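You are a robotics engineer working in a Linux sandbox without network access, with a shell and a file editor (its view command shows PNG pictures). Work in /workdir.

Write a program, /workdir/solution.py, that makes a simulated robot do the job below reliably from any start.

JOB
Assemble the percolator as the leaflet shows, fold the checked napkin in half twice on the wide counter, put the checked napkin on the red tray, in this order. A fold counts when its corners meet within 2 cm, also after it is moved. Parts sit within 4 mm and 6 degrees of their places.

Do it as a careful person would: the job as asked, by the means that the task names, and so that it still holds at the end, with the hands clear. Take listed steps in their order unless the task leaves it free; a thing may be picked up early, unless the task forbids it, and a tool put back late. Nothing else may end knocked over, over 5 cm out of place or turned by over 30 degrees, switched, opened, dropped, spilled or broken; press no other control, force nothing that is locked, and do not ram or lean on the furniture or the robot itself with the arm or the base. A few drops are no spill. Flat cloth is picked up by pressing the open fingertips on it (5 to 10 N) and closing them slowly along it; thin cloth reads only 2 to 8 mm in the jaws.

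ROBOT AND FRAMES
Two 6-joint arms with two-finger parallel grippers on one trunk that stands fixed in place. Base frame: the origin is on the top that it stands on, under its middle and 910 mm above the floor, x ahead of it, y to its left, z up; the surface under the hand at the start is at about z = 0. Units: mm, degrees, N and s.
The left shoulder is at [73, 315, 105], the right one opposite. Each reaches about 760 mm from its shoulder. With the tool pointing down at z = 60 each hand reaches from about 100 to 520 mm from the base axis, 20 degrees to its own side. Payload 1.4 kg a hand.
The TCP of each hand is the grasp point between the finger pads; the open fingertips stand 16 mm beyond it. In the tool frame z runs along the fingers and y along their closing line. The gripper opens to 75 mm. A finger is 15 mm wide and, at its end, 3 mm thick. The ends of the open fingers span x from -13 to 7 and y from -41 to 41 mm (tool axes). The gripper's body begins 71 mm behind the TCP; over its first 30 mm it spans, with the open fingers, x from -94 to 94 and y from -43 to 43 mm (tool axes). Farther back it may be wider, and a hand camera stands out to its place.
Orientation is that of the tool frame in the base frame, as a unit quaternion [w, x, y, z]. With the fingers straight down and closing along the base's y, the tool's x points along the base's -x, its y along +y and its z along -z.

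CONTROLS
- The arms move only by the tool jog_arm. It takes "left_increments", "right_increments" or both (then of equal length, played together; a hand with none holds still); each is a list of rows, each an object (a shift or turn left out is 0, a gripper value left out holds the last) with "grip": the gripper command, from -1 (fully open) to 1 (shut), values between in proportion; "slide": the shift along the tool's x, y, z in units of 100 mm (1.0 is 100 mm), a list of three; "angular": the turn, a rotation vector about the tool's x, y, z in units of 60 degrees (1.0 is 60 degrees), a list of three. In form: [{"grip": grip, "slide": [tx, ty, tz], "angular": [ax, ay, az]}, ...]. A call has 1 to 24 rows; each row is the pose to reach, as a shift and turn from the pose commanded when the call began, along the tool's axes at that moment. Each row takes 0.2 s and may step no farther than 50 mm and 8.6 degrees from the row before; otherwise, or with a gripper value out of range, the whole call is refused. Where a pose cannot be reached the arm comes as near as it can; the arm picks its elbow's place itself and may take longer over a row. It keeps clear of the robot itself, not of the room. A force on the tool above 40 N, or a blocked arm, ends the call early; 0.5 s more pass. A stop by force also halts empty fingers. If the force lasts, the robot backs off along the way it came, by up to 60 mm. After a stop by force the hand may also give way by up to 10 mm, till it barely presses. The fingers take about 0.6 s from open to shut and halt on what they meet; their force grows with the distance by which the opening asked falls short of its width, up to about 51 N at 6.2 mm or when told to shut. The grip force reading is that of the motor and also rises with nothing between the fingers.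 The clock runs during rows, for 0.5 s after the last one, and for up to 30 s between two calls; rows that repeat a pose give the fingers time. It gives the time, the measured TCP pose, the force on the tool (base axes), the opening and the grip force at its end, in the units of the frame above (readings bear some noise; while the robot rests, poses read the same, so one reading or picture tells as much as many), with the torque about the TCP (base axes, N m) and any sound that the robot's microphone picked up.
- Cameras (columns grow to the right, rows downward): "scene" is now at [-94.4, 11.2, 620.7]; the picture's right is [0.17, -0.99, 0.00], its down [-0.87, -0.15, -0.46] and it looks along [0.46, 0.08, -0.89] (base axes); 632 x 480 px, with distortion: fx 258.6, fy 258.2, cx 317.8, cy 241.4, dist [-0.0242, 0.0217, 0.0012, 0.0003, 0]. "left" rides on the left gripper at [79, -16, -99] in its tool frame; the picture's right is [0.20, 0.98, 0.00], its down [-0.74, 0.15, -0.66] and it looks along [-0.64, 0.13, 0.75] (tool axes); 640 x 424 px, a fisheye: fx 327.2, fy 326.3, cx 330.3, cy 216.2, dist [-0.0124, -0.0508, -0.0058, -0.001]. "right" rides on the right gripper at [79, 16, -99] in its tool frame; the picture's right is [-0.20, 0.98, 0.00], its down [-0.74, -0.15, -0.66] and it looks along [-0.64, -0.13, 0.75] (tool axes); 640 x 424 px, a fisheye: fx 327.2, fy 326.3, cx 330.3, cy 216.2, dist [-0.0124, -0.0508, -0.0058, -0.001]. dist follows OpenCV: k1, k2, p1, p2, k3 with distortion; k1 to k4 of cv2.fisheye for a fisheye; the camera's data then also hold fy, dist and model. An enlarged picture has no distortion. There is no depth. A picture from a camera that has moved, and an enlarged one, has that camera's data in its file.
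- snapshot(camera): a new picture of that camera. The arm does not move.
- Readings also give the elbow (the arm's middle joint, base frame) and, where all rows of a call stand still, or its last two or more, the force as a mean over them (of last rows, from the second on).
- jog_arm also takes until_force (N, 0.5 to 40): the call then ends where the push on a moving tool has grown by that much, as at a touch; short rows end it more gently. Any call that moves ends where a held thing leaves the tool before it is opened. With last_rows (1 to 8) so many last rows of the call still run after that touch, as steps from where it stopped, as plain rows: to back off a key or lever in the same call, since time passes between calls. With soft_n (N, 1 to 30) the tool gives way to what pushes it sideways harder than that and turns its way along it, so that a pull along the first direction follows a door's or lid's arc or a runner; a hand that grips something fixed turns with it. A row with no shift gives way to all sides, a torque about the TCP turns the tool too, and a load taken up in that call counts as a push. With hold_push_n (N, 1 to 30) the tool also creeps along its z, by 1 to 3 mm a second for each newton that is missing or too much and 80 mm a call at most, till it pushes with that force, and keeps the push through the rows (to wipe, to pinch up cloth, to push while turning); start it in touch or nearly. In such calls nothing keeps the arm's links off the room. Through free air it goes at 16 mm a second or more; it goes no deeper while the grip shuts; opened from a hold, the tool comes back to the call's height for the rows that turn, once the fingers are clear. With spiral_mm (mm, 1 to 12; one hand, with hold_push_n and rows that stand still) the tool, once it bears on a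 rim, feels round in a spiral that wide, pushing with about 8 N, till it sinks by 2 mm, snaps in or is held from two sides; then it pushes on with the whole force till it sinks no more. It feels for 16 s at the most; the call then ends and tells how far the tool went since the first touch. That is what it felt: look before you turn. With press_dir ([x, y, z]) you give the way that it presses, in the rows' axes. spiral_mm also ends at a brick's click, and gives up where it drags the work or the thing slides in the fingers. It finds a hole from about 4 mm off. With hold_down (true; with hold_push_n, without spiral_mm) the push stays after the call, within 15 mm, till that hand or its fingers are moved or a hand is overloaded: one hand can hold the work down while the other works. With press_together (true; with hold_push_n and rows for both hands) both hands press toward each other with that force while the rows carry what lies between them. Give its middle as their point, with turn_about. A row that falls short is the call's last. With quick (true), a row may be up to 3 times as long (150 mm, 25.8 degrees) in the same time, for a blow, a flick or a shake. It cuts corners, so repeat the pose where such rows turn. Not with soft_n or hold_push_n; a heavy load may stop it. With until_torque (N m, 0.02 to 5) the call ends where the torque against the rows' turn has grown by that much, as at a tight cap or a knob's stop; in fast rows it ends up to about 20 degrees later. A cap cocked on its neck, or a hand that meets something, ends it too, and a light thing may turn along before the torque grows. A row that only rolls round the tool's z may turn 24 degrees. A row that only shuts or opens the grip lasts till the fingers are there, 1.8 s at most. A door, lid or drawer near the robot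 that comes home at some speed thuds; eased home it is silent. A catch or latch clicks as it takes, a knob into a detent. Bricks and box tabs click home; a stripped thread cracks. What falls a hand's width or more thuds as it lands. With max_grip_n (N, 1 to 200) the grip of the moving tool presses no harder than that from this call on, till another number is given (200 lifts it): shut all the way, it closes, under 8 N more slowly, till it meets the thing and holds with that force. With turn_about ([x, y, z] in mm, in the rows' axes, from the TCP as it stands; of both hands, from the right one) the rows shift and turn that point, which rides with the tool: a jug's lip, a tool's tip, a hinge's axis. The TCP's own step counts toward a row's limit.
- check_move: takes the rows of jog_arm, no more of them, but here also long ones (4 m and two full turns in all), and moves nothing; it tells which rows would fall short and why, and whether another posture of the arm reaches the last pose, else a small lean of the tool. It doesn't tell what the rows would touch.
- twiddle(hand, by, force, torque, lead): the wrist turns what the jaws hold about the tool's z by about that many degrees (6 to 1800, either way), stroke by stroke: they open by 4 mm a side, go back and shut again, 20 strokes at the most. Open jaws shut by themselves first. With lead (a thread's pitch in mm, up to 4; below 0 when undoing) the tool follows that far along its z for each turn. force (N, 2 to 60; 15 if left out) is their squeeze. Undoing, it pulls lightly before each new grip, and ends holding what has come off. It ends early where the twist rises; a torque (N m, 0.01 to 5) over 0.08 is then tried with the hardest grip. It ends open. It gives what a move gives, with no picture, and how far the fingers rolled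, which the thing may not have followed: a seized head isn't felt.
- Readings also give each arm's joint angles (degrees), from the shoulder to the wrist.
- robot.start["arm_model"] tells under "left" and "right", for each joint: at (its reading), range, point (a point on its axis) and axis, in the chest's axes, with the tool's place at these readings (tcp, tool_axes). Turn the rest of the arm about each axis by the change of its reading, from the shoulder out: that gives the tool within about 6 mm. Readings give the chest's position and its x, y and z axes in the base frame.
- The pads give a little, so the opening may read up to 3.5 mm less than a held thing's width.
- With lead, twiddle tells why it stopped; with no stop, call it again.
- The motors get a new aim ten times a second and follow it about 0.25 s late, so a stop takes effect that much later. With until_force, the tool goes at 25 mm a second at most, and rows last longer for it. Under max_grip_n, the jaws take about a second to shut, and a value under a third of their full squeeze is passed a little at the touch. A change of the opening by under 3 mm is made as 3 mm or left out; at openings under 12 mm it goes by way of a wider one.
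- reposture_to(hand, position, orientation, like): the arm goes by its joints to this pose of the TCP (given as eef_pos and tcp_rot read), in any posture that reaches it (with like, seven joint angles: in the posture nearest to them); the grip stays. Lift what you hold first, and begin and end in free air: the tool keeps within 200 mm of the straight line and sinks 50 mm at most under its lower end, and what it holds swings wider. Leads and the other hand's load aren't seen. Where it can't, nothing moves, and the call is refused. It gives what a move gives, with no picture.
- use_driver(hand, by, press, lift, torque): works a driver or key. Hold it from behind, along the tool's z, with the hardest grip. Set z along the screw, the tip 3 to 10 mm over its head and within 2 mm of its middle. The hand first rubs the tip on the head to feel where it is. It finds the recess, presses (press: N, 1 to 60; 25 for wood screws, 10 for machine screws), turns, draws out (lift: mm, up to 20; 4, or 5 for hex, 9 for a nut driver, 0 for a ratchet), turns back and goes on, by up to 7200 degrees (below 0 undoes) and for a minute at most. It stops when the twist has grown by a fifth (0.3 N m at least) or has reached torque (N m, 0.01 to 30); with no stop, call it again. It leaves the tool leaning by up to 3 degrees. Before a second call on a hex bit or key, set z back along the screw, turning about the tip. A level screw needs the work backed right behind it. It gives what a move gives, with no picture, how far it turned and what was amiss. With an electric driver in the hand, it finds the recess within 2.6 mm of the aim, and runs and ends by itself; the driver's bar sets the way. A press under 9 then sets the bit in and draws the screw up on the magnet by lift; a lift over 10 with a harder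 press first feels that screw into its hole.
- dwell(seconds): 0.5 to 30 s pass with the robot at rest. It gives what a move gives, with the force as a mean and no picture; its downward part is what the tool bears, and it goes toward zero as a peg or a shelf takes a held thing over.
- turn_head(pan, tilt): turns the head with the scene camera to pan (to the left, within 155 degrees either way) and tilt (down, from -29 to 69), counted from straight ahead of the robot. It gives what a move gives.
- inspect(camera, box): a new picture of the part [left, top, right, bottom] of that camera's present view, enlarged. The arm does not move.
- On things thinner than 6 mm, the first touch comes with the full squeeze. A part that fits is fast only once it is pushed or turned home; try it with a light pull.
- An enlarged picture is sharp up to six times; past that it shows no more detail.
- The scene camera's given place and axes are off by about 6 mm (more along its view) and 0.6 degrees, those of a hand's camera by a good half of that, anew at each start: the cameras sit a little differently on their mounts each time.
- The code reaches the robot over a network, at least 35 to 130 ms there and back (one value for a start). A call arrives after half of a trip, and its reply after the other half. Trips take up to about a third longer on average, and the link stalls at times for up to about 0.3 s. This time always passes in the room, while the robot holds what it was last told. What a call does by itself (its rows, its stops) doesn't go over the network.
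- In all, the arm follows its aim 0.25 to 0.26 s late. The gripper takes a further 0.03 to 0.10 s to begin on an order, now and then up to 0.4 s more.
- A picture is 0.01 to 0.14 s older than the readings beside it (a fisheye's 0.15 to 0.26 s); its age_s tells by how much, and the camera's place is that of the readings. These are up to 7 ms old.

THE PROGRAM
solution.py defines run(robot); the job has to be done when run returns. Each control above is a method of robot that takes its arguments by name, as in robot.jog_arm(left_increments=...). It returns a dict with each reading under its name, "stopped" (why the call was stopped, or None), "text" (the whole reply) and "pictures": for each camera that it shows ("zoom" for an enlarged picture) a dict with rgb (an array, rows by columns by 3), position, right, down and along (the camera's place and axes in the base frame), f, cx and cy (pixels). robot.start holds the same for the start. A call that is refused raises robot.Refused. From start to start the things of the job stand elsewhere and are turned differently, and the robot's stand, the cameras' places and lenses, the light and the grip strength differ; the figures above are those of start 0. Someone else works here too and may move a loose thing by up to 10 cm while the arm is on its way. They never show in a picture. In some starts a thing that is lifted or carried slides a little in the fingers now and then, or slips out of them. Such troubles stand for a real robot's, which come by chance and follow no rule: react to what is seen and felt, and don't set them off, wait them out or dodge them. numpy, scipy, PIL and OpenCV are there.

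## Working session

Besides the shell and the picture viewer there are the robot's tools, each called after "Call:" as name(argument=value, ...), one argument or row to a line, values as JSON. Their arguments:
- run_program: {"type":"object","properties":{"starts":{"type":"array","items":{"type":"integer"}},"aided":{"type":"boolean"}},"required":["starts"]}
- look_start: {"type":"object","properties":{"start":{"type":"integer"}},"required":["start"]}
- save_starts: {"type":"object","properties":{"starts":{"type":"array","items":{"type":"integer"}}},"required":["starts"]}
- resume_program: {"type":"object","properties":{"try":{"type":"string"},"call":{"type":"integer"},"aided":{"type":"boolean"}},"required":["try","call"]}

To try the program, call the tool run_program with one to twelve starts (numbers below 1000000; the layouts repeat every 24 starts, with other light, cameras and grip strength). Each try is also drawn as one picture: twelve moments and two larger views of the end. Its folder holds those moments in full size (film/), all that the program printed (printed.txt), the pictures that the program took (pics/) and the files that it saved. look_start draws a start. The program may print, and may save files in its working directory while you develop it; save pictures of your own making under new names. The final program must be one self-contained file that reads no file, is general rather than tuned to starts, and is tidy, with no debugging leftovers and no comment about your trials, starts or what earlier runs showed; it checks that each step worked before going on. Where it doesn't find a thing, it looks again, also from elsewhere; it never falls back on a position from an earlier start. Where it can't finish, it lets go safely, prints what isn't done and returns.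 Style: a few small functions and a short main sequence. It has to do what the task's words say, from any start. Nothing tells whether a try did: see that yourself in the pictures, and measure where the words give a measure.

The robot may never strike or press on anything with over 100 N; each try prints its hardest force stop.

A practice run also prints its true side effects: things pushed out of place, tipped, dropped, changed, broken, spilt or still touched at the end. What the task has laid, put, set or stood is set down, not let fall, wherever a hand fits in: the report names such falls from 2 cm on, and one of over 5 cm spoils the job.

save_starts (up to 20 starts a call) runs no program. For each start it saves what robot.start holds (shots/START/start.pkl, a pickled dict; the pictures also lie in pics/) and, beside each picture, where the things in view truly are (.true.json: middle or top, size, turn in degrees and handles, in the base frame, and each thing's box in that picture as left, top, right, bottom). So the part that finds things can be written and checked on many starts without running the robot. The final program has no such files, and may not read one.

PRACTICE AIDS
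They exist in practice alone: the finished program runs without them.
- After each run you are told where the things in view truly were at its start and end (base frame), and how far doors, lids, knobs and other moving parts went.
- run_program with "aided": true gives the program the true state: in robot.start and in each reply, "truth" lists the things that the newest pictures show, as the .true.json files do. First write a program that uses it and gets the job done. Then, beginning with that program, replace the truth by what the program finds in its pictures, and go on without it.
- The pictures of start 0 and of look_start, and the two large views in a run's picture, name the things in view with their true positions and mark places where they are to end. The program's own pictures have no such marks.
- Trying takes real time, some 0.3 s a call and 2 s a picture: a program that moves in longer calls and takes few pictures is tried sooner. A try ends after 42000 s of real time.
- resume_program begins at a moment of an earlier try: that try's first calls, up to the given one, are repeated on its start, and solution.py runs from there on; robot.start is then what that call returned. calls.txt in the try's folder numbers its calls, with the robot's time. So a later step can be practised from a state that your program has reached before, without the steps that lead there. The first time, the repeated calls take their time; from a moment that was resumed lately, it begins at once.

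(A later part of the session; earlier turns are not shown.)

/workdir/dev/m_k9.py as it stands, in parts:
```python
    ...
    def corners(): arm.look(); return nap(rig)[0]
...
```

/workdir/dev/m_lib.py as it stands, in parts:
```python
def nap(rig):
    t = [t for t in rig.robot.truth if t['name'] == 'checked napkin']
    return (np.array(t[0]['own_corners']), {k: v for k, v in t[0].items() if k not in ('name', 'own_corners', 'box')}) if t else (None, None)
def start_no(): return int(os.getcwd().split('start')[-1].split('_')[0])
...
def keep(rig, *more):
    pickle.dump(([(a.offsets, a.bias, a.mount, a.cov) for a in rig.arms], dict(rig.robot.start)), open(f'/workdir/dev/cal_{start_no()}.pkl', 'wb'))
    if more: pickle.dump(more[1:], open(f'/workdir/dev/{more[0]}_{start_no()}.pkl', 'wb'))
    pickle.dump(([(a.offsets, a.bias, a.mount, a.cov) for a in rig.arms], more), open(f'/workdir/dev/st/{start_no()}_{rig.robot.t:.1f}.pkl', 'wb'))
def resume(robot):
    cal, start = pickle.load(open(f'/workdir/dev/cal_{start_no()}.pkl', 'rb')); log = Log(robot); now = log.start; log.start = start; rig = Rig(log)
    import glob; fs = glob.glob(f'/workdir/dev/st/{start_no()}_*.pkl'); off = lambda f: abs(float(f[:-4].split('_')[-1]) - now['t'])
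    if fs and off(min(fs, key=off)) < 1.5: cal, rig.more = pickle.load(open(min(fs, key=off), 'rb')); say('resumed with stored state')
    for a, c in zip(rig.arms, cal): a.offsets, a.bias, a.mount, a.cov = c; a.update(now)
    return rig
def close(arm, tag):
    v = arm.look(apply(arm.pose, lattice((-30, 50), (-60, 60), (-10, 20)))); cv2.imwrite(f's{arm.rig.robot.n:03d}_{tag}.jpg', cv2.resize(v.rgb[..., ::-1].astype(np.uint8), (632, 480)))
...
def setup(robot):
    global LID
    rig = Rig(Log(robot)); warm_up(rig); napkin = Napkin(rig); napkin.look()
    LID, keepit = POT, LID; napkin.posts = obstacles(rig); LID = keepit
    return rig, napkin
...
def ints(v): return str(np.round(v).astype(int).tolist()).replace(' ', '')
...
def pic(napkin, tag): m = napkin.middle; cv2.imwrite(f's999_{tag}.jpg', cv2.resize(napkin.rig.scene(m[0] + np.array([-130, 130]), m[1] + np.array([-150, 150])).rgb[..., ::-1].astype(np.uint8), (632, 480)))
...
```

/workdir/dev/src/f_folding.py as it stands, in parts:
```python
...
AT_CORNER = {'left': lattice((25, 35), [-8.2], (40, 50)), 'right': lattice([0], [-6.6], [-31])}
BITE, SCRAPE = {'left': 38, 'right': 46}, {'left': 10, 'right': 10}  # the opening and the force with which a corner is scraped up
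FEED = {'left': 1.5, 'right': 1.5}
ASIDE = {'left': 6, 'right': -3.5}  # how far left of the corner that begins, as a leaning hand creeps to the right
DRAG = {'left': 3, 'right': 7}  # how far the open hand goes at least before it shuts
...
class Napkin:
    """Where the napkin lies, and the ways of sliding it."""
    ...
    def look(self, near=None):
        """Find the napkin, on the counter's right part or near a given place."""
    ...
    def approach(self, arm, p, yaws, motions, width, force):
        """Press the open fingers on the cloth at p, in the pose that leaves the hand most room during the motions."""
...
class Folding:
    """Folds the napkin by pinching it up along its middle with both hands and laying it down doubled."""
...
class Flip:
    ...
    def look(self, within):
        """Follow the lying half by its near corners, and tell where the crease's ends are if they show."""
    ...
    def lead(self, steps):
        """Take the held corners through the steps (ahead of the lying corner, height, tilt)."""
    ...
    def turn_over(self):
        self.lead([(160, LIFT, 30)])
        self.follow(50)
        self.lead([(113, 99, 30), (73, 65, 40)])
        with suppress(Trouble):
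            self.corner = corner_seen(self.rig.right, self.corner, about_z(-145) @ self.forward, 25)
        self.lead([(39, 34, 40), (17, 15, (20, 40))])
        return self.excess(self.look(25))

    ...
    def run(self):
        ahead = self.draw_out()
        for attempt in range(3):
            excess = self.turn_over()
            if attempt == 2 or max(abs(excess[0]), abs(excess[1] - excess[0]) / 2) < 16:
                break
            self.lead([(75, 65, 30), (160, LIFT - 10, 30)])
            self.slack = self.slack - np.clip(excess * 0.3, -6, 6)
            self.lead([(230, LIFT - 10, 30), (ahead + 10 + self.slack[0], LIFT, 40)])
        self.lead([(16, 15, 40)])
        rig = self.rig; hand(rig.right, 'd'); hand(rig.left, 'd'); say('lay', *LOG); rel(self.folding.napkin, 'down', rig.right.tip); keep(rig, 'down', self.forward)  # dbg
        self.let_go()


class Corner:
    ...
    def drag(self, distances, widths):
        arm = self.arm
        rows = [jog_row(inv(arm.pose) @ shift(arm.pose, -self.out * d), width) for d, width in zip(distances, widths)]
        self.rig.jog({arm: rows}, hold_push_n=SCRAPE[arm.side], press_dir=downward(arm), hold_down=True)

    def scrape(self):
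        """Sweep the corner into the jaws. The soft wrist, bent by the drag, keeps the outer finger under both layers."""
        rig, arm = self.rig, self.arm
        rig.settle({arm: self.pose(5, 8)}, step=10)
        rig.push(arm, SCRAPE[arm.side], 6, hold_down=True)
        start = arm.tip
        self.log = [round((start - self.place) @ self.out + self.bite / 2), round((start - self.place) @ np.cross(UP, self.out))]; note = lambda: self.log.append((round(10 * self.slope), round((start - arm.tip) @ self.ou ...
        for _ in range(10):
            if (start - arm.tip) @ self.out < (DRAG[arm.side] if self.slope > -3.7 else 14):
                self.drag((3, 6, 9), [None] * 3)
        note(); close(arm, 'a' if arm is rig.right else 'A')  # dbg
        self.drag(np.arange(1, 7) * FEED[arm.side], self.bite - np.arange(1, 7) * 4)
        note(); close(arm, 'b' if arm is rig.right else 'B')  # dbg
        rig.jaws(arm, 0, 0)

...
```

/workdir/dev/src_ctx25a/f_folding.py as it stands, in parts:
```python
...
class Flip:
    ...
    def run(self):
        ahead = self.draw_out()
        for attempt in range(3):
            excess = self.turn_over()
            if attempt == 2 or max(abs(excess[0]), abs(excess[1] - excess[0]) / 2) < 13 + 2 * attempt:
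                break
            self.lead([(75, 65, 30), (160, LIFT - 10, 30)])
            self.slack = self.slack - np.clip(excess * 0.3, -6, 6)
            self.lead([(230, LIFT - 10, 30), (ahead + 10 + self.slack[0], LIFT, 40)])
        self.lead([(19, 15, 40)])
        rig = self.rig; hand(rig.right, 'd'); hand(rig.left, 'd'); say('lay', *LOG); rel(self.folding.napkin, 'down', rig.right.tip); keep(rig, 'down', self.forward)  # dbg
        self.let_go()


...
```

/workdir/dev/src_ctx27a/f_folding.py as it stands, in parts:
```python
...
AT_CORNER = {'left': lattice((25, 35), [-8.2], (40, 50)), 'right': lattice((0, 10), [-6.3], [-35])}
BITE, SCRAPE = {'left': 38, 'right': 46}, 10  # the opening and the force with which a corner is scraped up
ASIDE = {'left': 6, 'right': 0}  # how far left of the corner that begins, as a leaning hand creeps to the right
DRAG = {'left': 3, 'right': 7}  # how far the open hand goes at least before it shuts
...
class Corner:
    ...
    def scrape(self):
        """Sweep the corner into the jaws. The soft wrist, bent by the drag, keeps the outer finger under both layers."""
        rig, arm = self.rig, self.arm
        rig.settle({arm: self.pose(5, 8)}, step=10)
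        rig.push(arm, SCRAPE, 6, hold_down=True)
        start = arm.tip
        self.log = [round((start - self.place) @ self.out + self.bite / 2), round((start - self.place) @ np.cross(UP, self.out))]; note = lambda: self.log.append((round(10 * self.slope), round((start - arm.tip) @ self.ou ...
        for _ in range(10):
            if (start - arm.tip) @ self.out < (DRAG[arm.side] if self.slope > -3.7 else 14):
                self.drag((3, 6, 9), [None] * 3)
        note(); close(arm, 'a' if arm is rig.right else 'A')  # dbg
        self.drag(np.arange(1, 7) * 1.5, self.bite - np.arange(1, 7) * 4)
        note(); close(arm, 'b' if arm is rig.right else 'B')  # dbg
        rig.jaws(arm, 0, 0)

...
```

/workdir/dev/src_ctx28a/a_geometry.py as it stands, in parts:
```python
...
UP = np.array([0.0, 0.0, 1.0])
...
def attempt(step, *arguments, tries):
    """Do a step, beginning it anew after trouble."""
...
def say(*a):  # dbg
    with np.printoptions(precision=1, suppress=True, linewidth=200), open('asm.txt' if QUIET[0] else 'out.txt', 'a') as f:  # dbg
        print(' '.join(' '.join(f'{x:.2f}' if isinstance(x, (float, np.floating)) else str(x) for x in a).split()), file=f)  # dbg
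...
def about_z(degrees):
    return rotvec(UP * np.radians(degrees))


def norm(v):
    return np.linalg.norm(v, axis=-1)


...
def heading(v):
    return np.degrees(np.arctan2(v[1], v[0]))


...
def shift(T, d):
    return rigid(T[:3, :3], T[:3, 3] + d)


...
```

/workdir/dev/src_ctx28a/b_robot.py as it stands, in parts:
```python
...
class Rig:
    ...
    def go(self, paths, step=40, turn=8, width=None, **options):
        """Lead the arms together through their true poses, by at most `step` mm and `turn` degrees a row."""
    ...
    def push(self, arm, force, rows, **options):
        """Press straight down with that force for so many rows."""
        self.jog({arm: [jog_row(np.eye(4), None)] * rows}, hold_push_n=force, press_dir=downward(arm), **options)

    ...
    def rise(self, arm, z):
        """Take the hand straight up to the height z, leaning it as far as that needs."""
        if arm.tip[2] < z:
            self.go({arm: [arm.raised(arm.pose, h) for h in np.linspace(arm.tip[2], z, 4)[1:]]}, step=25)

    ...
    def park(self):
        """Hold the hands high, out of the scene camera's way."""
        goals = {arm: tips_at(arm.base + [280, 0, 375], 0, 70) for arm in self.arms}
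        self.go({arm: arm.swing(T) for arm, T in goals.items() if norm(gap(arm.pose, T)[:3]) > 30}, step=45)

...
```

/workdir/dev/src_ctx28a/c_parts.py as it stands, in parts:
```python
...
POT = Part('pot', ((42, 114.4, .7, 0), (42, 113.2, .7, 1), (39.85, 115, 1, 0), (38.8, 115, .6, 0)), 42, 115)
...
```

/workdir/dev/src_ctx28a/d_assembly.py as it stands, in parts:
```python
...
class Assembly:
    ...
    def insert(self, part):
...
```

View /workdir/pics/m.png

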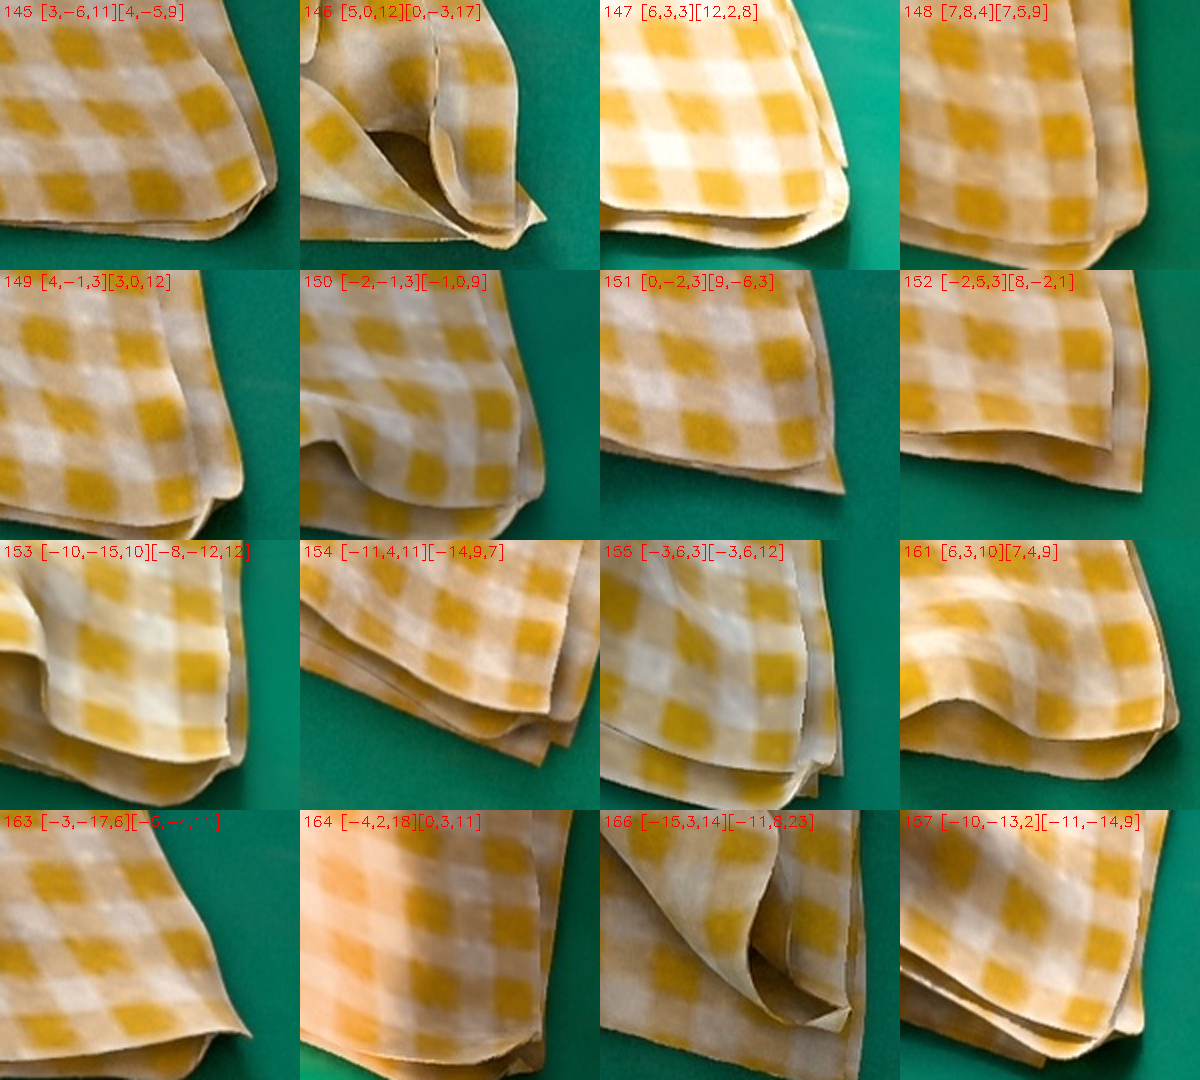

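```bash
cd /workdir && cp -r dev/src dev/src_ctx29a && cat dev/src/b_robot.py | sed -n 1,286p
```

```text
# ---------------------------------------------------------------- the robot

JOINTS = [0, 1, 3, 4, 5, 6]  # the joints that move
DRIFT = np.diag(np.r_[np.full(6, np.radians(0.15)), 2, 2, 2] ** 2)
FINGER = np.array([(x, y, z) for z, xs, ys in ((17.5, (7, -9), (-1, 3.5)), (-45, (8, -60), (-1.5, 20)))
                   for x in xs for y in ys])
FINGER_OUTLINES = [  # (y, z) of the open fingers' edges as the left camera sees them against the tool's plane x = 0
    np.array([(-53.9, -23.2), (-46.9, -4.7), (-44.4, 10.3), (-42.4, 23.3), (-40.9, 24.1),
              (-39.4, 23.3), (-36.7, 10.3), (-34.9, -4.7), (-33.7, -23.2)]),
    np.array([(27, -23.2), (30.7, -4.7), (35, 11.5), (41, 22.8), (43.2, 24.8),
              (44.7, 23.5), (46.7, 11.5), (49.7, -4.7), (57, -21.2)])]
WRIST = np.array([-44, 0, -178])
HAND_BALLS = np.array([(-15, 22, -25, 24), (-15, -22, -25, 24), (-20, 34, -72, 26), (-20, -34, -72, 26),
                       (-68, 32, -74, 26), (-68, -32, -74, 26), (-50, 0, -110, 42), (30, 0, -120, 15), (80, 0, -114, 32)], float)


def read_pose(reply, side):
    w, x, y, z = reply[side + '_tcp_rot']
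    return rigid(Rotation.from_quat([x, y, z, w]).as_matrix(), reply[side + '_eef_pos'])


class Arm:
    """One arm. Its true pose is the read one with joint offsets and a shift that are learnt from pictures."""

    def __init__(self, rig, side):
        start = rig.robot.start
        model, chest = start['arm_model'][side], np.array(start['chest position'])
        self.rig, self.side, self.sign = rig, side, 1 if side == 'left' else -1
        self.zero, self.limits = np.radians(model['at'])[JOINTS], np.radians(model['range'])[JOINTS]
        self.points = np.array(model['point'])[JOINTS] + chest
        self.axes = np.array([unit(model['axis'][j]) for j in JOINTS])
        self.tool = rigid(Rotation.from_matrix(np.array(model['tool_axes']).T).as_matrix(), model['tcp'] + chest)
        self.base = self.points[0] * FLAT
        self.log = []  # dbg
        self.lens = View(start['pictures'][side])
        self.camera = inv(read_pose(start, side)) @ self.lens.pose
        self.offsets, self.bias, self.mount = np.zeros(6), np.zeros(3), np.zeros(3)
        self.cov = np.diag(np.r_[np.radians([1.5, 2, 2, 4, 3, 4]), 8, 8, 3] ** 2)

    def chain(self, q):
        """The tool's pose, its Jacobian and the joints' places at the angles q."""
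        T, axes, points = np.eye(4), [], []
        for axis, point, angle in zip(self.axes, self.points, q - self.zero):
            axes.append(T[:3, :3] @ axis)
            points.append(apply(T, point))
            R = rotvec(axis * angle)
            T = T @ rigid(R, point - R @ point)
        T = T @ self.tool
        return T, np.c_[np.cross(axes, T[:3, 3] - points), axes].T, np.array(points)

    def invert(self, T, q):
        weight = np.array([1, 1, 1, 200, 200, 200])
        for _ in range(40):
            now, J, _ = self.chain(q)
            e, J = gap(now, T) * weight, J * weight[:, None]
            if np.abs(e).max() < 0.05:
                break
            dq = np.linalg.solve(J.T @ J + 25 * np.eye(6), J.T @ e)
            q = q + dq * min(1, 0.4 / np.abs(dq).max())
        return q, np.abs(e).max() < 0.5

    def solve(self, T):
        """The joint readings for the true pose T, and the degrees they have to spare."""
        q, found = self.invert(shift(T, -self.bias), np.radians([self.bearing(T[:3, 3]), 25, 80, 70, 90, 0]))
        q = q - self.offsets
        return q, np.degrees(min(*(q - self.limits[:, 0]), *(self.limits[:, 1] - q))) if found else -99

    def update(self, reply):
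        self.read, self.width = read_pose(reply, self.side), reply[self.side + '_width']
        self.moment = np.array(reply[self.side + '_moment'])
        self.q = self.invert(self.read, np.radians(reply[self.side + '_joint angles'])[JOINTS])[0]

    @property
    def pose(self):
        return shift(self.chain(self.q + self.offsets)[0], self.bias)

    @property
    def tip(self):
        return apply(self.pose, TIP)

    def bearing(self, p):
        return heading(p - self.base)

    def raised(self, T, z):
        """The pose T with its tips at the height z, leaning outward by as much more as the joints need."""
        p = at_height(apply(T, TIP), z)
        for angle in np.arange(0, 90, 2):
            pose = tilted(shift(T, p - apply(T, TIP)), towards(self.bearing(p)), angle)
            if self.solve(pose)[1] > 3:
                return pose
        raise Trouble(f'the {self.side} hand cannot reach {np.round(p)}')

    def swing(self, goal):
        """A path to the goal that curves round the arm's base."""
        ends = [(self.bearing(T[:3, 3]), norm((T[:3, 3] - self.base)[:2]), T[2, 3]) for T in (self.pose, goal)]
        first, last = (about_z(-end[0]) @ T[:3, :3] for end, T in zip(ends, (self.pose, goal)))
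        turn = turn_of(last @ first.T)
        return [rigid(about_z(a) @ rotvec(turn * i / 4) @ first, self.base + r * towards(a) + UP * z)
                for i, (a, r, z) in enumerate(np.linspace(*ends, 5))][1:]

    def clearance(self, T, posts=()):
        """The room (mm) of the hand at T to its arm, its limits and the posts (place, radius, top); and the hand as balls."""
        q, spare = self.solve(T)
        _, J, (_, shoulder, elbow, *wrist, _) = self.chain(q)
        balls = np.vstack([apply(T, HAND_BALLS[:, :3]), *wrist, apply(T, WRIST) + 60 * J[3:, 4]])
        radii = np.r_[HAND_BALLS[:, 3], 45, 42, 38]
        link = elbow - shoulder
        along = np.clip((balls - shoulder) @ link / (link @ link), 0, 1)
        room = [norm(balls - shoulder - along[:, None] * link) - 36, np.r_[999, 999, balls[2:, 2]]]
        for place, radius, top in (*posts, (self.base, 58, 150)):
            room.append(np.hypot(np.maximum(norm((balls - place)[:, :2]) - radius, 0), np.maximum(balls[:, 2] - top, 0)))
        stretch = norm(link) + norm(wrist[0] - elbow) - norm(wrist[0] - shoulder)
        return min(np.min(room - radii), 3 * spare, 3 * stretch - 20) if spare > 2 else spare - 100, np.c_[balls, radii]

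    def sensitivity(self, p):
        """How the place and turn of the hand at the point p depend on the offsets and the shift."""
        T, J, _ = self.chain(self.q + self.offsets)
        J[:3] += np.cross(J[3:].T, p - T[:3, 3]).T
        return np.c_[J, np.eye(6, 3)]

    def learn(self, p, error, sigma):
        """Kalman update with the seen error of the hand's place and turn at the point p."""
        H, cov = self.sensitivity(p), self.cov + DRIFT
        gain = cov @ H.T @ np.linalg.inv(H @ cov @ H.T + np.diag(sigma) ** 2)
        step = gain @ error
        self.offsets, self.bias, self.cov = self.offsets + step[:6], self.bias + step[6:], cov - gain @ H @ cov

    def learn_height(self, p, z, sigma):
        self.learn(p, [0, 0, z - p[2], 0, 0, 0], [99, 99, sigma, 1, 1, 1])

    def look(self, points=None):
        """A picture of the hand's camera, enlarged on the points if there are any."""
        robot = self.rig.robot
        self.lens.pose = self.pose @ shift(self.camera, self.mount)
        if points is None:
            view = View(robot.snapshot(camera=self.side)['pictures'][self.side])
        else:
            view = View(robot.inspect(camera=self.side, box=self.lens.box(points))['pictures']['zoom'])
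        view.pose = self.pose @ shift(inv(self.read) @ view.pose, self.mount)
        for sign in (-1, 1):
            view.hide(apply(self.pose, (FINGER + [0, self.width / 2, 0]) * [1, sign, 1]))
        return view

    def find_mount(self):
        """Work out where the camera sits from where it shows the fully open fingers."""
        view, mirror = self.look(), np.array([1, self.sign, 1])
        grid = np.roll(plane((-75, -45), (75, 40), 0, 0.25), 1, -1) * mirror
        image = np.sqrt(np.nan_to_num(sample(view.rgb, view.pixels(apply(self.pose, grid)))))
        gy, gz = np.gradient(cv2.GaussianBlur(image, (0, 0), 1.5), axis=(0, 1))
        eye, rows, values = apply(inv(self.pose), view.eye), [], []
        for outline in FINGER_OUTLINES:
            score = 0
            for a, b in zip(outline, outline[1:]):
                t = unit(b - a)
                edge = np.sqrt(norm(gy * t[1] - gz * t[0])) - 0.5 * np.sqrt(norm(gy * t[0] + gz * t[1]))
                for i, j in np.round((np.linspace(a, b, 10)[1:-1] + [75, 45]) * 4).astype(int):
                    score = score + edge[i - 48:i + 49, j - 48:j + 49]
            seen = np.array(np.unravel_index(cv2.GaussianBlur(score, (0, 0), 1).argmax(), score.shape)) / 4 - 12
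            ray = unit(np.r_[0, outline[4] + seen] * mirror - eye)
            rows.append(np.eye(3) - np.outer(ray, ray))
            values.append(rows[-1] @ (np.r_[0, outline[4]] * mirror - eye))
        A, b = np.vstack(rows), np.concatenate(values)
        move = np.linalg.solve(A.T @ A + 0.0025 * np.eye(3), A.T @ b)
        say('mount', self.side, move, np.abs(A @ move - b).max())  # dbg
        if np.abs(A @ move - b).max() > 0.8:
            return False
        self.mount = self.mount + move
        return True


class Rig:
    """Both arms and the scene camera."""

    def __init__(self, robot):
        self.robot, self.clicked, self.on_cloth = robot, False, False
        self.arms = self.left, self.right = Arm(self, 'left'), Arm(self, 'right')
        self.lens = View(robot.start['pictures']['scene'])
        for arm in self.arms:
            arm.update(robot.start)

    def jog(self, rows, **options):
        """Play the rows, and tell whether all of them ran. Cloth that springs off the pads merely ends the call."""
        try:
            reply = self.robot.jog_arm(**{arm.side + '_increments': r for arm, r in rows.items()}, **options)
        except self.robot.Refused as refusal:
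            say('REFUSED', str(refusal)[:200])  # dbg
            raise Trouble(str(refusal))
        for arm in self.arms:
            arm.update(reply)
        self.clicked |= bool(re.search('^heard.*(snap|click)', reply['text'], re.MULTILINE))
        notes = [l[:230] for l in reply['text'].split('\n') if 'reach' in l or 'leant' in l or l.startswith('heard')]  # dbg
        if reply['stopped'] or notes: say('NOTE', str(reply['stopped'])[:130], notes)  # dbg
        if reply['stopped'] and not (self.on_cloth and 'left the tool' in reply['stopped']):
            raise Trouble(reply['stopped'])
        return not reply['stopped']

    def go(self, paths, step=40, turn=8, width=None, **options):
        """Lead the arms together through their true poses, by at most `step` mm and `turn` degrees a row."""
        arms = list(paths)
        origin = now = [arm.read for arm in arms]
        rows, stages = [], list(zip(*(path if isinstance(path, list) else [path] for path in paths.values())))
        for goals in stages:
            gaps = np.array([gap(T, arm.chain(arm.solve(goal)[0])[0]) for arm, T, goal in zip(arms, now, goals)])
            n = int(max(*norm(gaps[:, :3]) / step, *np.degrees(norm(gaps[:, 3:])) / turn)) + 1
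            rows += [[nudge(T, d * (i + 1) / n) for T, d in zip(now, gaps)] for i in range(n)]
            now = rows[-1]
        while rows:
            batch = {arm: [jog_row(inv(origin[k]) @ row[k], width) for row in rows[:24]] for k, arm in enumerate(arms)}
            if self.jog(batch, **options):
                origin, rows = rows[:24][-1], rows[24:]
            else:
                passed = np.argmin([norm(gap(arms[0].pose, goals[0])) for goals in stages])
                return self.go(dict(zip(arms, map(list, zip(*stages[passed:])))), step, turn, width, **options)

    def settle(self, goals, tolerance=1.5, **options):
        """Go to the goals, and make up for what the soft joints fall short by."""
        self.go(goals, **options)
        for _ in range(2):
            short = {arm: T for arm, T in goals.items()
                     if norm(gap(arm.pose, T) * [1, 1, 1, 100, 100, 100]) > tolerance}
            if short:
                self.go(short)

    def jaws(self, arm, *widths):
        self.jog({arm: [jog_row(np.eye(4), width) for width in widths]})

    def push(self, arm, force, rows, **options):
        """Press straight down with that force for so many rows."""
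        self.jog({arm: [jog_row(np.eye(4), None)] * rows}, hold_push_n=force, press_dir=downward(arm), **options)

    def level(self, arms, force):
        """Rock the open, pressing hands till the fingertips of each bear about alike."""
        for arm in list(arms) * 8:
            axis = unit(np.cross(arm.pose[:3, 1], UP))
            excess = arm.moment @ axis / max(force * arm.width / 2000, 0.2)
            if abs(excess) > 0.4:
                arm.log.append(round(100 * arm.moment @ axis))  # dbg
                goal = tilted(arm.pose, np.cross(UP, axis), np.clip(excess * abs(excess), -0.6, 0.6))
                self.jog({arm: [jog_row(inv(arm.pose) @ goal, None)] * 2},
                         hold_push_n=force, press_dir=downward(arm), hold_down=True)

    def touch(self, arm, z, force=3, rows=5, **options):
        """Lower the fingertips on to a surface at the height z, and learn the hand's height from it."""
        self.push(arm, force, rows, **options)
        corners = apply(arm.pose, lattice((-8, 6), (-arm.width / 2, arm.width / 2), [16]))
        say('  touch', arm.side, corners[:, 2].min() - z)  # dbg
        arm.learn_height(corners[corners[:, 2].argmin()], z, 0.3)

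    def rise(self, arm, z):
        """Take the hand straight up to the height z, leaning it as far as that needs."""
        if arm.tip[2] < z:
            self.go({arm: [arm.raised(arm.pose, h) for h in np.linspace(arm.tip[2], z, 4)[1:]]}, step=25)

    def withdraw(self):
        """Lower any cloth that is held, let go, and take the hands up."""
        holding = [arm for arm in self.arms if self.on_cloth and 0.5 < arm.width < 12 and arm.tip[2] > 20]
        with suppress(Trouble):
            self.go({arm: arm.raised(arm.pose, 18) for arm in holding}, step=10)
        for arm in self.arms:
            with suppress(Trouble):
                if arm.width < 30:
                    self.jaws(arm, *[arm.width + 15] * 2)
            attempt(self.rise, arm, 200, tries=3)

    def park(self):
        """Hold the hands high, out of the scene camera's way."""
        goals = {arm: tips_at(arm.base + [280, 0, 375], 0, 70) for arm in self.arms}
        self.go({arm: arm.swing(T) for arm, T in goals.items() if norm(gap(arm.pose, T)[:3]) > 30}, step=45)

    def scene(self, xs, ys, zs=(0,)):
        """An enlarged picture of the scene camera that holds this region."""
        return View(self.robot.inspect(camera='scene', box=self.lens.box(lattice(xs, ys, zs)))['pictures']['zoom'])


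def downward(*arms):
    """The way down in the tools' axes."""
    return unit(-sum(arm.pose[2, :3] for arm in arms)).tolist()


def jog_row(T, width):
    row = {'slide': (T[:3, 3] / 100).tolist(), 'angular': (np.degrees(turn_of(T[:3, :3])) / 60).tolist()}
    if width is not None:
        row['grip'] = float(1 - 2 * width / 75)
    return row
```

```bash
cd /workdir && cat dev/src/e_cloth_vision.py
```

```text
# ---------------------------------------------------------------- seeing the napkin

Layers = namedtuple('Layers', 'grid shown cloth counter checks')


def disk(radius):
    return cv2.getStructuringElement(cv2.MORPH_ELLIPSE, (2 * round(radius) + 1,) * 2)


def layers(view, grid):
    """On a level grid: where anything shows, the checked cloth and the green counter, and the checks' contrast."""
    res = grid[1, 0, 0] - grid[0, 0, 0]
    image = view.top_down(grid)
    seen = np.isfinite(image).all(-1)
    r, g, b = np.moveaxis(np.nan_to_num(image) + 4, -1, 0)
    glare, yellow = np.clip((g - 120) / 80, 0, 1), (g - b) / (g + b)
    counter = (r < (0.75 + 0.2 * glare) * g) & (b < 1.1 * g) & seen
    dots = (yellow > 0.2 - 0.09 * glare ** 2) & (r > 0.9 * g) & (r < 1.8 * g) & (g > 50) & seen
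    level = blur(g * dots, 20 / res) / (blur(dots, 20 / res) + 1e-6)
    cloth = (cv2.dilate(dots.astype(np.uint8), disk(12 / res)) > 0) & ~counter & (g > 0.7 * level) & (b < 1.2 * g)
    share = blur(cloth, 12 / res) + 1e-6
    checks = (yellow - blur(yellow * cloth, 12 / res) / share) * cloth
    return Layers(grid, seen, cloth, counter, checks / np.sqrt(blur(checks ** 2, 12 / res) / share + 1e-3))


COUNTER = plane((60, -540), (660, 100), 1, 2)


def overview(rig, grid):
    """The layers as the scene camera shows them, with the hands out of its way."""
    rig.park()
    view = rig.scene(grid[[0, -1], 0, 0], grid[0, [0, -1], 1])
    cv2.imwrite(f's{rig.robot.n:03d}_look.jpg', cv2.resize(view.rgb[..., ::-1].astype(np.uint8), (632, 480)))  # dbg
    return layers(view, grid)


def calibrate(arm, reference, sigma=0.5):
    """Match the hand camera's picture of the napkin to the scene camera's, and learn the arm's errors from it."""
    view, move = arm.look(), np.zeros(6)
    start, H = view.pose, arm.sensitivity(view.eye)
    prior = np.linalg.inv(H @ (arm.cov + DRIFT) @ H.T + np.diag([1, 1, 1, .005, .005, .005]) ** 2)
    for scale in np.repeat((7, 4, 2, 1), 5):
        seen, rays = layers(view, reference.grid), reference.grid - view.eye
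        known, both = (seen.cloth | seen.counter) & (reference.cloth | reference.counter), seen.cloth & reference.cloth
        terms = [(3 * seen.cloth, 3 * reference.cloth, known), (seen.checks, reference.checks, both)]
        A, b = prior.copy(), -prior @ move
        for mine, theirs, mask in terms[:2 if scale <= 2 else 1]:
            mine, theirs = (blur(image * mask, scale) / (blur(mask, scale) + 1e-3) for image in (mine, theirs))
            (gx, gy), error, d = np.array(np.gradient((mine + theirs) / 2, 2))[:, mask], (mine - theirs)[mask], rays[mask]
            slope = np.c_[gx, gy, -(gx * d[:, 0] + gy * d[:, 1]) / d[:, 2]]
            J = np.c_[slope, np.cross(d, slope)]
            weighted = J.T * 0.5 / scale ** 2 / ((norm(d) / 200) ** 2 + 0.5) / (1 + (error / 0.7) ** 2)
            A, b = A + weighted @ J, b + weighted @ error
        move = move + np.linalg.solve(A, b)
        view.pose = nudge(start, move)
    match = np.corrcoef(seen.checks[both], reference.checks[both])[0, 1] if both.sum() > 200 else 0
    fits = match > 0 and match + 2 * np.mean((seen.cloth == reference.cloth)[known]) > 2.05
    if not fits or match < .6: say('cal', arm.side[0], (move * [1, 1, 1, 57, 57, 57]).round(), match, np.mean((seen.cloth == reference.cloth)[known]))  # dbg
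    if fits:
        arm.learn(start[:3, 3], move, np.array([1, 1, 1, .01, .01, .01]) * sigma)
    return fits


def warm_up(rig):
    """Learn the left arm's errors from two looks at the napkin."""
    arm = rig.left
    for hand in rig.arms:
        rig.rise(hand, 200)
    reference = overview(rig, COUNTER)
    poses = [tips_at(p, arm.bearing(p) + roll, 10) for p, roll in (([300, -60, 0], 15), ([330, -20, 0], -15))]
    rig.go({arm: arm.swing(arm.raised(poses[0], 260))}, width=75)
    for T in poses:
        rig.go({arm: arm.raised(T, 170)})
        if not arm.mount.any():
            arm.find_mount()
        calibrate(arm, reference)
    rig.rise(arm, 250)


def silhouette(seen, share=1.0):
    """The points on the rim of the largest piece of cloth, and of those that have at least that share of its area."""
    mask = cv2.morphologyEx(seen.cloth.astype(np.uint8), cv2.MORPH_OPEN, disk(1))
    rims = cv2.findContours(mask, cv2.RETR_EXTERNAL, cv2.CHAIN_APPROX_NONE)[0]
    largest = max(map(cv2.contourArea, rims), default=0)
    if largest < 800:
        raise Trouble('the napkin is not in sight')
    rim = np.vstack([rim for rim in rims if cv2.contourArea(rim) >= share * largest])
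    return seen.grid[rim[:, 0, 1], rim[:, 0, 0]] * FLAT


def outermost(rim, way):
    """The corner of the rim that points that way."""
    reach = rim @ way
    return rim[reach > reach.max() - 2].mean(0) + 2 * way


def stands_free(seen, corner, way):
    """Whether the counter shows beyond the corner, so that it is not where something hides the cloth."""
    near = norm(seen.grid - corner - way * 4) < 10
    return np.mean(seen.counter[near]) > 0.5 and np.mean((seen.counter | seen.cloth)[near]) > 0.85


def corners_of(seen, rim):
    """The near left, near right, far right and far left corner of an oblong rim; a hidden one follows from the others."""
    box = cv2.boxPoints(cv2.minAreaRect(rim[:, :2].astype(np.float32)))
    ways = [towards((heading(box[1] - box[0]) + 45) % 90 + angle) for angle in (90, 180, 270, 0)]
    corners = np.array([outermost(rim, way) for way in ways])
    missing = [corners[i - 1] + corners[i - 3] - corners[i - 2] - corners[i] for i in range(4)]
    gains = [0 if stands_free(seen, corner, way) else rest @ way for corner, rest, way in zip(corners, missing, ways)]
    if max(gains) > 3:
        corners[np.argmax(gains)] += missing[np.argmax(gains)]
    return corners


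def corner_seen(arm, near, way, within):
    """Where the hand's camera shows the corner that is expected near that place, and at its height."""
    seen = layers(arm.look(), plane(near - 70, near + 70, near[2] + 1, 0.5))
    corner = outermost(silhouette(seen, 0.1), way) + UP * near[2]
    if norm(corner - near) > within or np.mean((seen.shown & ~seen.cloth)[norm(seen.grid - corner - way * 4) < 8]) < 0.5:
        raise Trouble('the napkin is not where it was seen')
    return corner


MAST = np.array([40.0, 0.0, 0.0])


def obstacles(rig):
    """Posts (place, radius, top) that stand for the pot, its knob, handle and spout, the mast, the microwave and its handle."""
    pot, view = find_pot(rig, LID)
    ways = circle([0, 0, 0], 1, 72)
    ring = view.top_down(np.array([pot + r * ways + UP * z for r, z in ((55, 100), (65, 100), (75, 95), (75, 80))])) + 4
    black = (ring.max(-1) < 0.6 * np.nanmedian(ring.max(-1))) & (ring[..., 0] > 0.5 * ring[..., 1])
    handle = ways[np.argmax(black.mean(0) + 0.2 * ways @ unit(pot - view.eye))]
    grid = plane((200, -700), (600, -350), 0, 2)
    red, green, _ = np.moveaxis(np.nan_to_num(rig.scene((200, 600), (-700, -350)).top_down(grid)), -1, 0)
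    level = np.log(blur(np.maximum(green - red, 0), 1) + 8)
    front = grid[0, 3 + np.clip(level[:, 6:] - level[:, :-6], 0, 1).mean(0).argmax(), 1]
    return [(pot, 44, 118), (pot, 10, 150), (pot + 65 * handle, 15, 110), (pot - 50 * handle, 10, 118),
            (MAST, 30, 600), (np.array([330, front - 5000, 0]), 5000, 300), (np.array([295, front - 20, 0]), 70, 300)]
```

```bash
cd /workdir && python3 - <<'E'
import sys; sys.path.insert(0,'dev'); from ed import sub
sub('f_folding.py', """BITE, SCRAPE = {'left': 38, 'right': 46}, {'left': 10, 'right': 10}  # the opening and the force with which a corner is scraped up
FEED = {'left': 1.5, 'right': 1.5}
""", """BITE, SCRAPE = {'left': 38, 'right': 46}, 10  # the opening and the force with which a corner is scraped up
""",
"hold_push_n=SCRAPE[arm.side]", "hold_push_n=SCRAPE",
"rig.push(arm, SCRAPE[arm.side], 6", "rig.push(arm, SCRAPE, 6",
"np.arange(1, 7) * FEED[arm.side]", "np.arange(1, 7) * 1.5",
"(39, 34, 40), (17, 15, (20, 40))", "(40, 34, 40), (20, 15, (20, 40))",
"self.lead([(16, 15, 40)])", "self.lead([(19, 15, 40)])")
E
cat > dev/m_k42.py <<'E'


def four(rig, f):
    rig.right.look(); C = nap(rig)[0]
    if C is None: return '?'
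    R = (C[[0, 3]] - C[2]) @ np.c_[-f, np.cross(UP, f), UP]
    return ints(R[0]) + ints(R[1]) + f'={norm(C[:, None] - C).max():.0f}'


def run(robot):
    global LID
    n = start_no()
    if robot.start['t'] > 1: rig = resume(robot); napkin = Napkin(rig)
    else: rig, napkin = setup(robot)
    LID = POT
    rig.on_cloth = True; F = Folding(napkin)
    try:
        attempt(F.fold, 1, tries=3); attempt(F.fold, 2, tries=1); pic(napkin, 'z')
        keep(rig)
        f = napkin.forward; way = about_z(-135) @ f; arm = rig.right; out = [four(rig, f)]
        napkin.approach(arm, napkin.corners[1] - way * 9 + UP * 3, heading(way) + np.array([0, 180]) + 90 * (n % 2), [], 8, 5)
        close(arm, 'P')
        rig.go({arm: shift(arm.pose, UP * 30)}, step=10); out.append(four(rig, f)); close(arm, 'P')
        rig.go({arm: shift(arm.pose, UP * -20)}, step=10); rig.push(arm, 20, 20)
        rig.go({arm: shift(arm.pose, UP * 30)}, step=10); out.append(four(rig, f)); close(arm, 'P')
        say('pat', *out)
        rig.rise(arm, 200); rig.park(); pic(napkin, 'y')
    except Trouble as t: say('FAILED', t)
E
python3 dev/build.py dev/m_k42.py
```

```text
1863 lines
```

Call:
run_program(
  starts=[168,169,170,171,172,173,174,175,176,177,178,179],
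  aided=true,
)

```text
start 168: the program ran to its end; ended at 343 s after 262 calls; force stops 0; side effects: none; picture: runs/176_start168/film.png
truly, at the start (base frame, mm): percolator middle [365.0, 108.0, 58.0], turned 176.0 degrees; pump stem middle [224.0, 380.0, 56.0], turned 122.0 degrees; coil spring middle [305.0, 354.0, 12.0], turned 122.0 degrees; coffee strainer middle [285.0, 269.0, 22.0], turned 122.0 degrees; spreader disc middle [397.0, 338.0, 10.0], turned 122.0 degrees; percolator lid middle [326.0, 440.0, 24.0], turned 122.0 degrees; checked napkin middle [422.0, -206.0, 0.0], its own corners [[238.0, -36.0, 1.0], [255.0, -379.0, 1.0], [597.0, -368.0, 1.0], [579.0, -26.0, 1.0]], 100% lying open; wide counter top [400.0, 70.0, 0.0], turned -90.0 degrees; red tray top [307.0, 360.0, 4.0], turned 122.0 degrees; red tray middle [307.0, 360.0, 6.0], turned 122.0 degrees; microwave door middle [481.0, -493.0, 144.0], turned to 0.0 degrees (shut 0.0, open 100.0); microwave time dial middle [236.0, -468.0, 149.0], turned to 0.0 degrees (shut 0.0, open 330.0); microwave stop button middle [258.0, -477.0, 47.0], slid to -0.0 (shut 0.0, open 2.0); microwave start button middle [214.0, -477.0, 47.0], slid to -0.0 (shut 0.0, open 2.0); orange t-shirt middle [195.0, 794.0, 2.0], its own corners (two of the hem, then the upper outer ends) [[362.0, 1025.0, 2.0], [29.0, 1025.0, 2.0], [-57.0, 679.0, 3.0], [447.0, 679.0, 3.0]], the middle of its top edge [195.0, 591.0, 2.0], 100% lying open; microwave turntable middle [472.0, -663.0, 49.0], turned to 0.0 degrees (shut 0.0, open 90.0)
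truly, at the end (base frame, mm): percolator middle [365.0, 108.0, 58.0], turned 176.0 degrees; pump stem middle [224.0, 380.0, 56.0], turned 122.0 degrees; coil spring middle [305.0, 354.0, 12.0], turned 122.0 degrees; coffee strainer middle [285.0, 269.0, 22.0], turned 122.0 degrees; spreader disc middle [397.0, 338.0, 10.0], turned 122.0 degrees; percolator lid middle [326.0, 440.0, 24.0], turned 122.0 degrees; checked napkin middle [331.0, -186.0, 4.0], its own corners [[280.0, -284.0, 3.0], [272.0, -266.0, 1.0], [262.0, -266.0, 1.0], [278.0, -285.0, 9.0]], 29% lying open; wide counter top [400.0, 70.0, 0.0], turned -90.0 degrees; red tray top [307.0, 360.0, 4.0], turned 122.0 degrees; microwave time dial middle [236.0, -468.0, 149.0], turned to 0.0 degrees (shut 0.0, open 330.0); microwave door middle [481.0, -493.0, 144.0], turned to 0.0 degrees (shut 0.0, open 100.0); microwave stop button middle [258.0, -477.0, 47.0], slid to -0.0 (shut 0.0, open 2.0); red tray middle [307.0, 360.0, 6.0], turned 122.0 degrees; microwave start button middle [214.0, -477.0, 47.0], slid to -0.0 (shut 0.0, open 2.0); glass dish middle [425.0, -678.0, 296.0], turned 180.0 degrees
truly, parts that move: microwave door turns from 0 (shut) to 100 (open) degrees: 0 at the start, 0 to 0 on the way, 0 at the end; microwave time dial turns from 0 (shut) to 330 (open) degrees: 0 at the start, 0 to 0 on the way, 0 at the end; microwave stop button slides from 0 (shut) to 2 (open) mm: -0 at the start, -0 to -0 on the way, -0 at the end; microwave start button slides from 0 (shut) to 2 (open) mm: -0 at the start, -0 to -0 on the way, -0 at the end; microwave turntable turns from 0 (shut) to 90 (open) degrees: 0 at the start, 0 to 0 on the way, 0 at the end; toaster cancel button slides from 0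 (shut) to 2 (open) mm: -0 at the start, -0 to -0 on the way, -0 at the end; toaster browning dial turns from 0 (shut) to 250 (open) degrees: 100 at the start, 100 to 100 on the way, 100 at the end; back bar stool seat turns from -90 (shut) to 90 (open) degrees: 0 at the start, 0 to 0 on the way, 0 at the end

start 169: the program ran to its end; ended at 357 s after 285 calls; force stops 0; side effects: none; picture: runs/176_start169/film.png
truly, at the start (base frame, mm): percolator middle [271.0, 50.0, 58.0], turned -2.0 degrees; pump stem middle [380.0, 369.0, 56.0], turned 3.0 degrees; coil spring middle [319.0, 310.0, 12.0], turned 3.0 degrees; coffee strainer middle [254.0, 368.0, 22.0], turned 3.0 degrees; spreader disc middle [261.0, 237.0, 10.0], turned 3.0 degrees; percolator lid middle [385.0, 251.0, 24.0], turned 3.0 degrees; checked napkin middle [390.0, -229.0, 0.0], its own corners [[187.0, -82.0, 1.0], [245.0, -421.0, 1.0], [583.0, -370.0, 1.0], [525.0, -31.0, 1.0]], 100% lying open; wide counter top [400.0, 20.0, 0.0], turned -90.0 degrees; red tray top [324.0, 306.0, 4.0], turned 3.0 degrees; red tray middle [324.0, 306.0, 6.0], turned 3.0 degrees; microwave door middle [481.0, -543.0, 144.0], turned to 0.0 degrees (shut 0.0, open 100.0); microwave time dial middle [236.0, -518.0, 149.0], turned to 0.0 degrees (shut 0.0, open 330.0); microwave stop button middle [258.0, -527.0, 47.0], slid to -0.0 (shut 0.0, open 2.0); microwave start button middle [214.0, -527.0, 47.0], slid to -0.0 (shut 0.0, open 2.0); percolator leaflet middle [699.0, 154.0, 133.0], turned -96.0 degrees; splint basket middle [630.0, 630.0, 43.0], turned -180.0 degrees
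truly, at the end (base frame, mm): percolator middle [271.0, 50.0, 58.0], turned -2.0 degrees; pump stem middle [380.0, 369.0, 56.0], turned 3.0 degrees; coil spring middle [319.0, 310.0, 12.0], turned 3.0 degrees; coffee strainer middle [254.0, 368.0, 22.0], turned 3.0 degrees; spreader disc middle [261.0, 237.0, 10.0], turned 3.0 degrees; percolator lid middle [385.0, 251.0, 24.0], turned 3.0 degrees; checked napkin middle [346.0, -222.0, 5.0], its own corners [[275.0, -307.0, 3.0], [283.0, -309.0, 1.0], [276.0, -309.0, 1.0], [267.0, -312.0, 2.0]], 27% lying open; wide counter top [400.0, 20.0, 0.0], turned -90.0 degrees; red tray top [324.0, 306.0, 4.0], turned 3.0 degrees; microwave time dial middle [236.0, -518.0, 149.0], turned to 0.0 degrees (shut 0.0, open 330.0); microwave door middle [481.0, -543.0, 144.0], turned to 0.0 degrees (shut 0.0, open 100.0); red tray middle [324.0, 306.0, 6.0], turned 3.0 degrees; microwave stop button middle [258.0, -527.0, 47.0], slid to -0.0 (shut 0.0, open 2.0); microwave start button middle [214.0, -527.0, 47.0], slid to -0.0 (shut 0.0, open 2.0); glass dish middle [425.0, -728.0, 296.0], turned 180.0 degrees
truly, parts that move: microwave door turns from 0 (shut) to 100 (open) degrees: 0 at the start, 0 to 0 on the way, 0 at the end; microwave time dial turns from 0 (shut) to 330 (open) degrees: 0 at the start, 0 to 0 on the way, 0 at the end; microwave stop button slides from 0 (shut) to 2 (open) mm: -0 at the start, -0 to -0 on the way, -0 at the end; microwave start button slides from 0 (shut) to 2 (open) mm: -0 at the start, -0 to -0 on the way, -0 at the end; microwave turntable turns from 0 (shut) to 90 (open) degrees: 0 at the start, 0 to 0 on the way, 0 at the end; toaster cancel button slides from 0 (shut) to 2 (open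) mm: -0 at the start, -0 to -0 on the way, -0 at the end; toaster browning dial turns from 0 (shut) to 250 (open) degrees: 100 at the start, 100 to 100 on the way, 100 at the end; toaster lever slides from 0 (shut) to 76 (open) mm: -0 at the start, -0 to -0 on the way, -0 at the end

start 170: the program ran to its end; ended at 375 s after 291 calls; force stops 0; side effects: none; picture: runs/176_start170/film.png
truly, at the start (base frame, mm): percolator middle [431.0, 58.0, 58.0], turned 157.0 degrees; pump stem middle [255.0, 235.0, 56.0], turned 179.0 degrees; coil spring middle [320.0, 289.0, 12.0], turned 179.0 degrees; coffee strainer middle [381.0, 226.0, 22.0], turned 179.0 degrees; spreader disc middle [383.0, 358.0, 10.0], turned 179.0 degrees; percolator lid middle [259.0, 353.0, 24.0], turned 179.0 degrees; checked napkin middle [412.0, -269.0, 0.0], its own corners [[240.0, -87.0, 1.0], [234.0, -430.0, 1.0], [575.0, -442.0, 1.0], [582.0, -100.0, 1.0]], 100% lying open; wide counter top [400.0, 20.0, 0.0], turned -90.0 degrees; red tray top [316.0, 294.0, 4.0], turned 179.0 degrees; red tray middle [316.0, 294.0, 6.0], turned 179.0 degrees; microwave door middle [481.0, -543.0, 144.0], turned to 0.0 degrees (shut 0.0, open 100.0); microwave time dial middle [236.0, -518.0, 149.0], turned to 0.0 degrees (shut 0.0, open 330.0); microwave stop button middle [258.0, -527.0, 47.0], slid to -0.0 (shut 0.0, open 2.0); microwave start button middle [214.0, -527.0, 47.0], slid to -0.0 (shut 0.0, open 2.0); percolator leaflet middle [741.0, 104.0, 133.0], turned -89.0 degrees; splint basket middle [630.0, 630.0, 43.0], turned -180.0 degrees
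truly, at the end (base frame, mm): percolator middle [431.0, 58.0, 58.0], turned 157.0 degrees; pump stem middle [255.0, 235.0, 56.0], turned 179.0 degrees; coil spring middle [320.0, 289.0, 12.0], turned 179.0 degrees; coffee strainer middle [381.0, 226.0, 22.0], turned 179.0 degrees; spreader disc middle [383.0, 358.0, 10.0], turned 179.0 degrees; percolator lid middle [259.0, 353.0, 24.0], turned 179.0 degrees; checked napkin middle [343.0, -217.0, 4.0], its own corners [[267.0, -288.0, 4.0], [265.0, -299.0, 1.0], [260.0, -296.0, 2.0], [267.0, -288.0, 11.0]], 26% lying open; wide counter top [400.0, 20.0, 0.0], turned -90.0 degrees; red tray top [316.0, 294.0, 4.0], turned 179.0 degrees; microwave time dial middle [236.0, -518.0, 149.0], turned to 0.0 degrees (shut 0.0, open 330.0); microwave door middle [481.0, -543.0, 144.0], turned to 0.0 degrees (shut 0.0, open 100.0); red tray middle [316.0, 294.0, 6.0], turned 179.0 degrees; microwave stop button middle [258.0, -527.0, 47.0], slid to -0.0 (shut 0.0, open 2.0); microwave start button middle [214.0, -527.0, 47.0], slid to -0.0 (shut 0.0, open 2.0)
truly, parts that move: microwave door turns from 0 (shut) to 100 (open) degrees: 0 at the start, 0 to 0 on the way, 0 at the end; microwave time dial turns from 0 (shut) to 330 (open) degrees: 0 at the start, 0 to 0 on the way, 0 at the end; microwave stop button slides from 0 (shut) to 2 (open) mm: -0 at the start, -0 to -0 on the way, -0 at the end; microwave start button slides from 0 (shut) to 2 (open) mm: -0 at the start, -0 to -0 on the way, -0 at the end; microwave turntable turns from 0 (shut) to 90 (open) degrees: 0 at the start, 0 to 0 on the way, 0 at the end; toaster cancel button slides from 0 (shut) to 2 (open) mm: -0 at the start, -0 to -0 on the way, -0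 at the end; toaster browning dial turns from 0 (shut) to 250 (open) degrees: 100 at the start, 100 to 100 on the way, 100 at the end

start 171: the program ran to its end; ended at 315 s after 240 calls; force stops 0; side effects: none; picture: runs/176_start171/film.png
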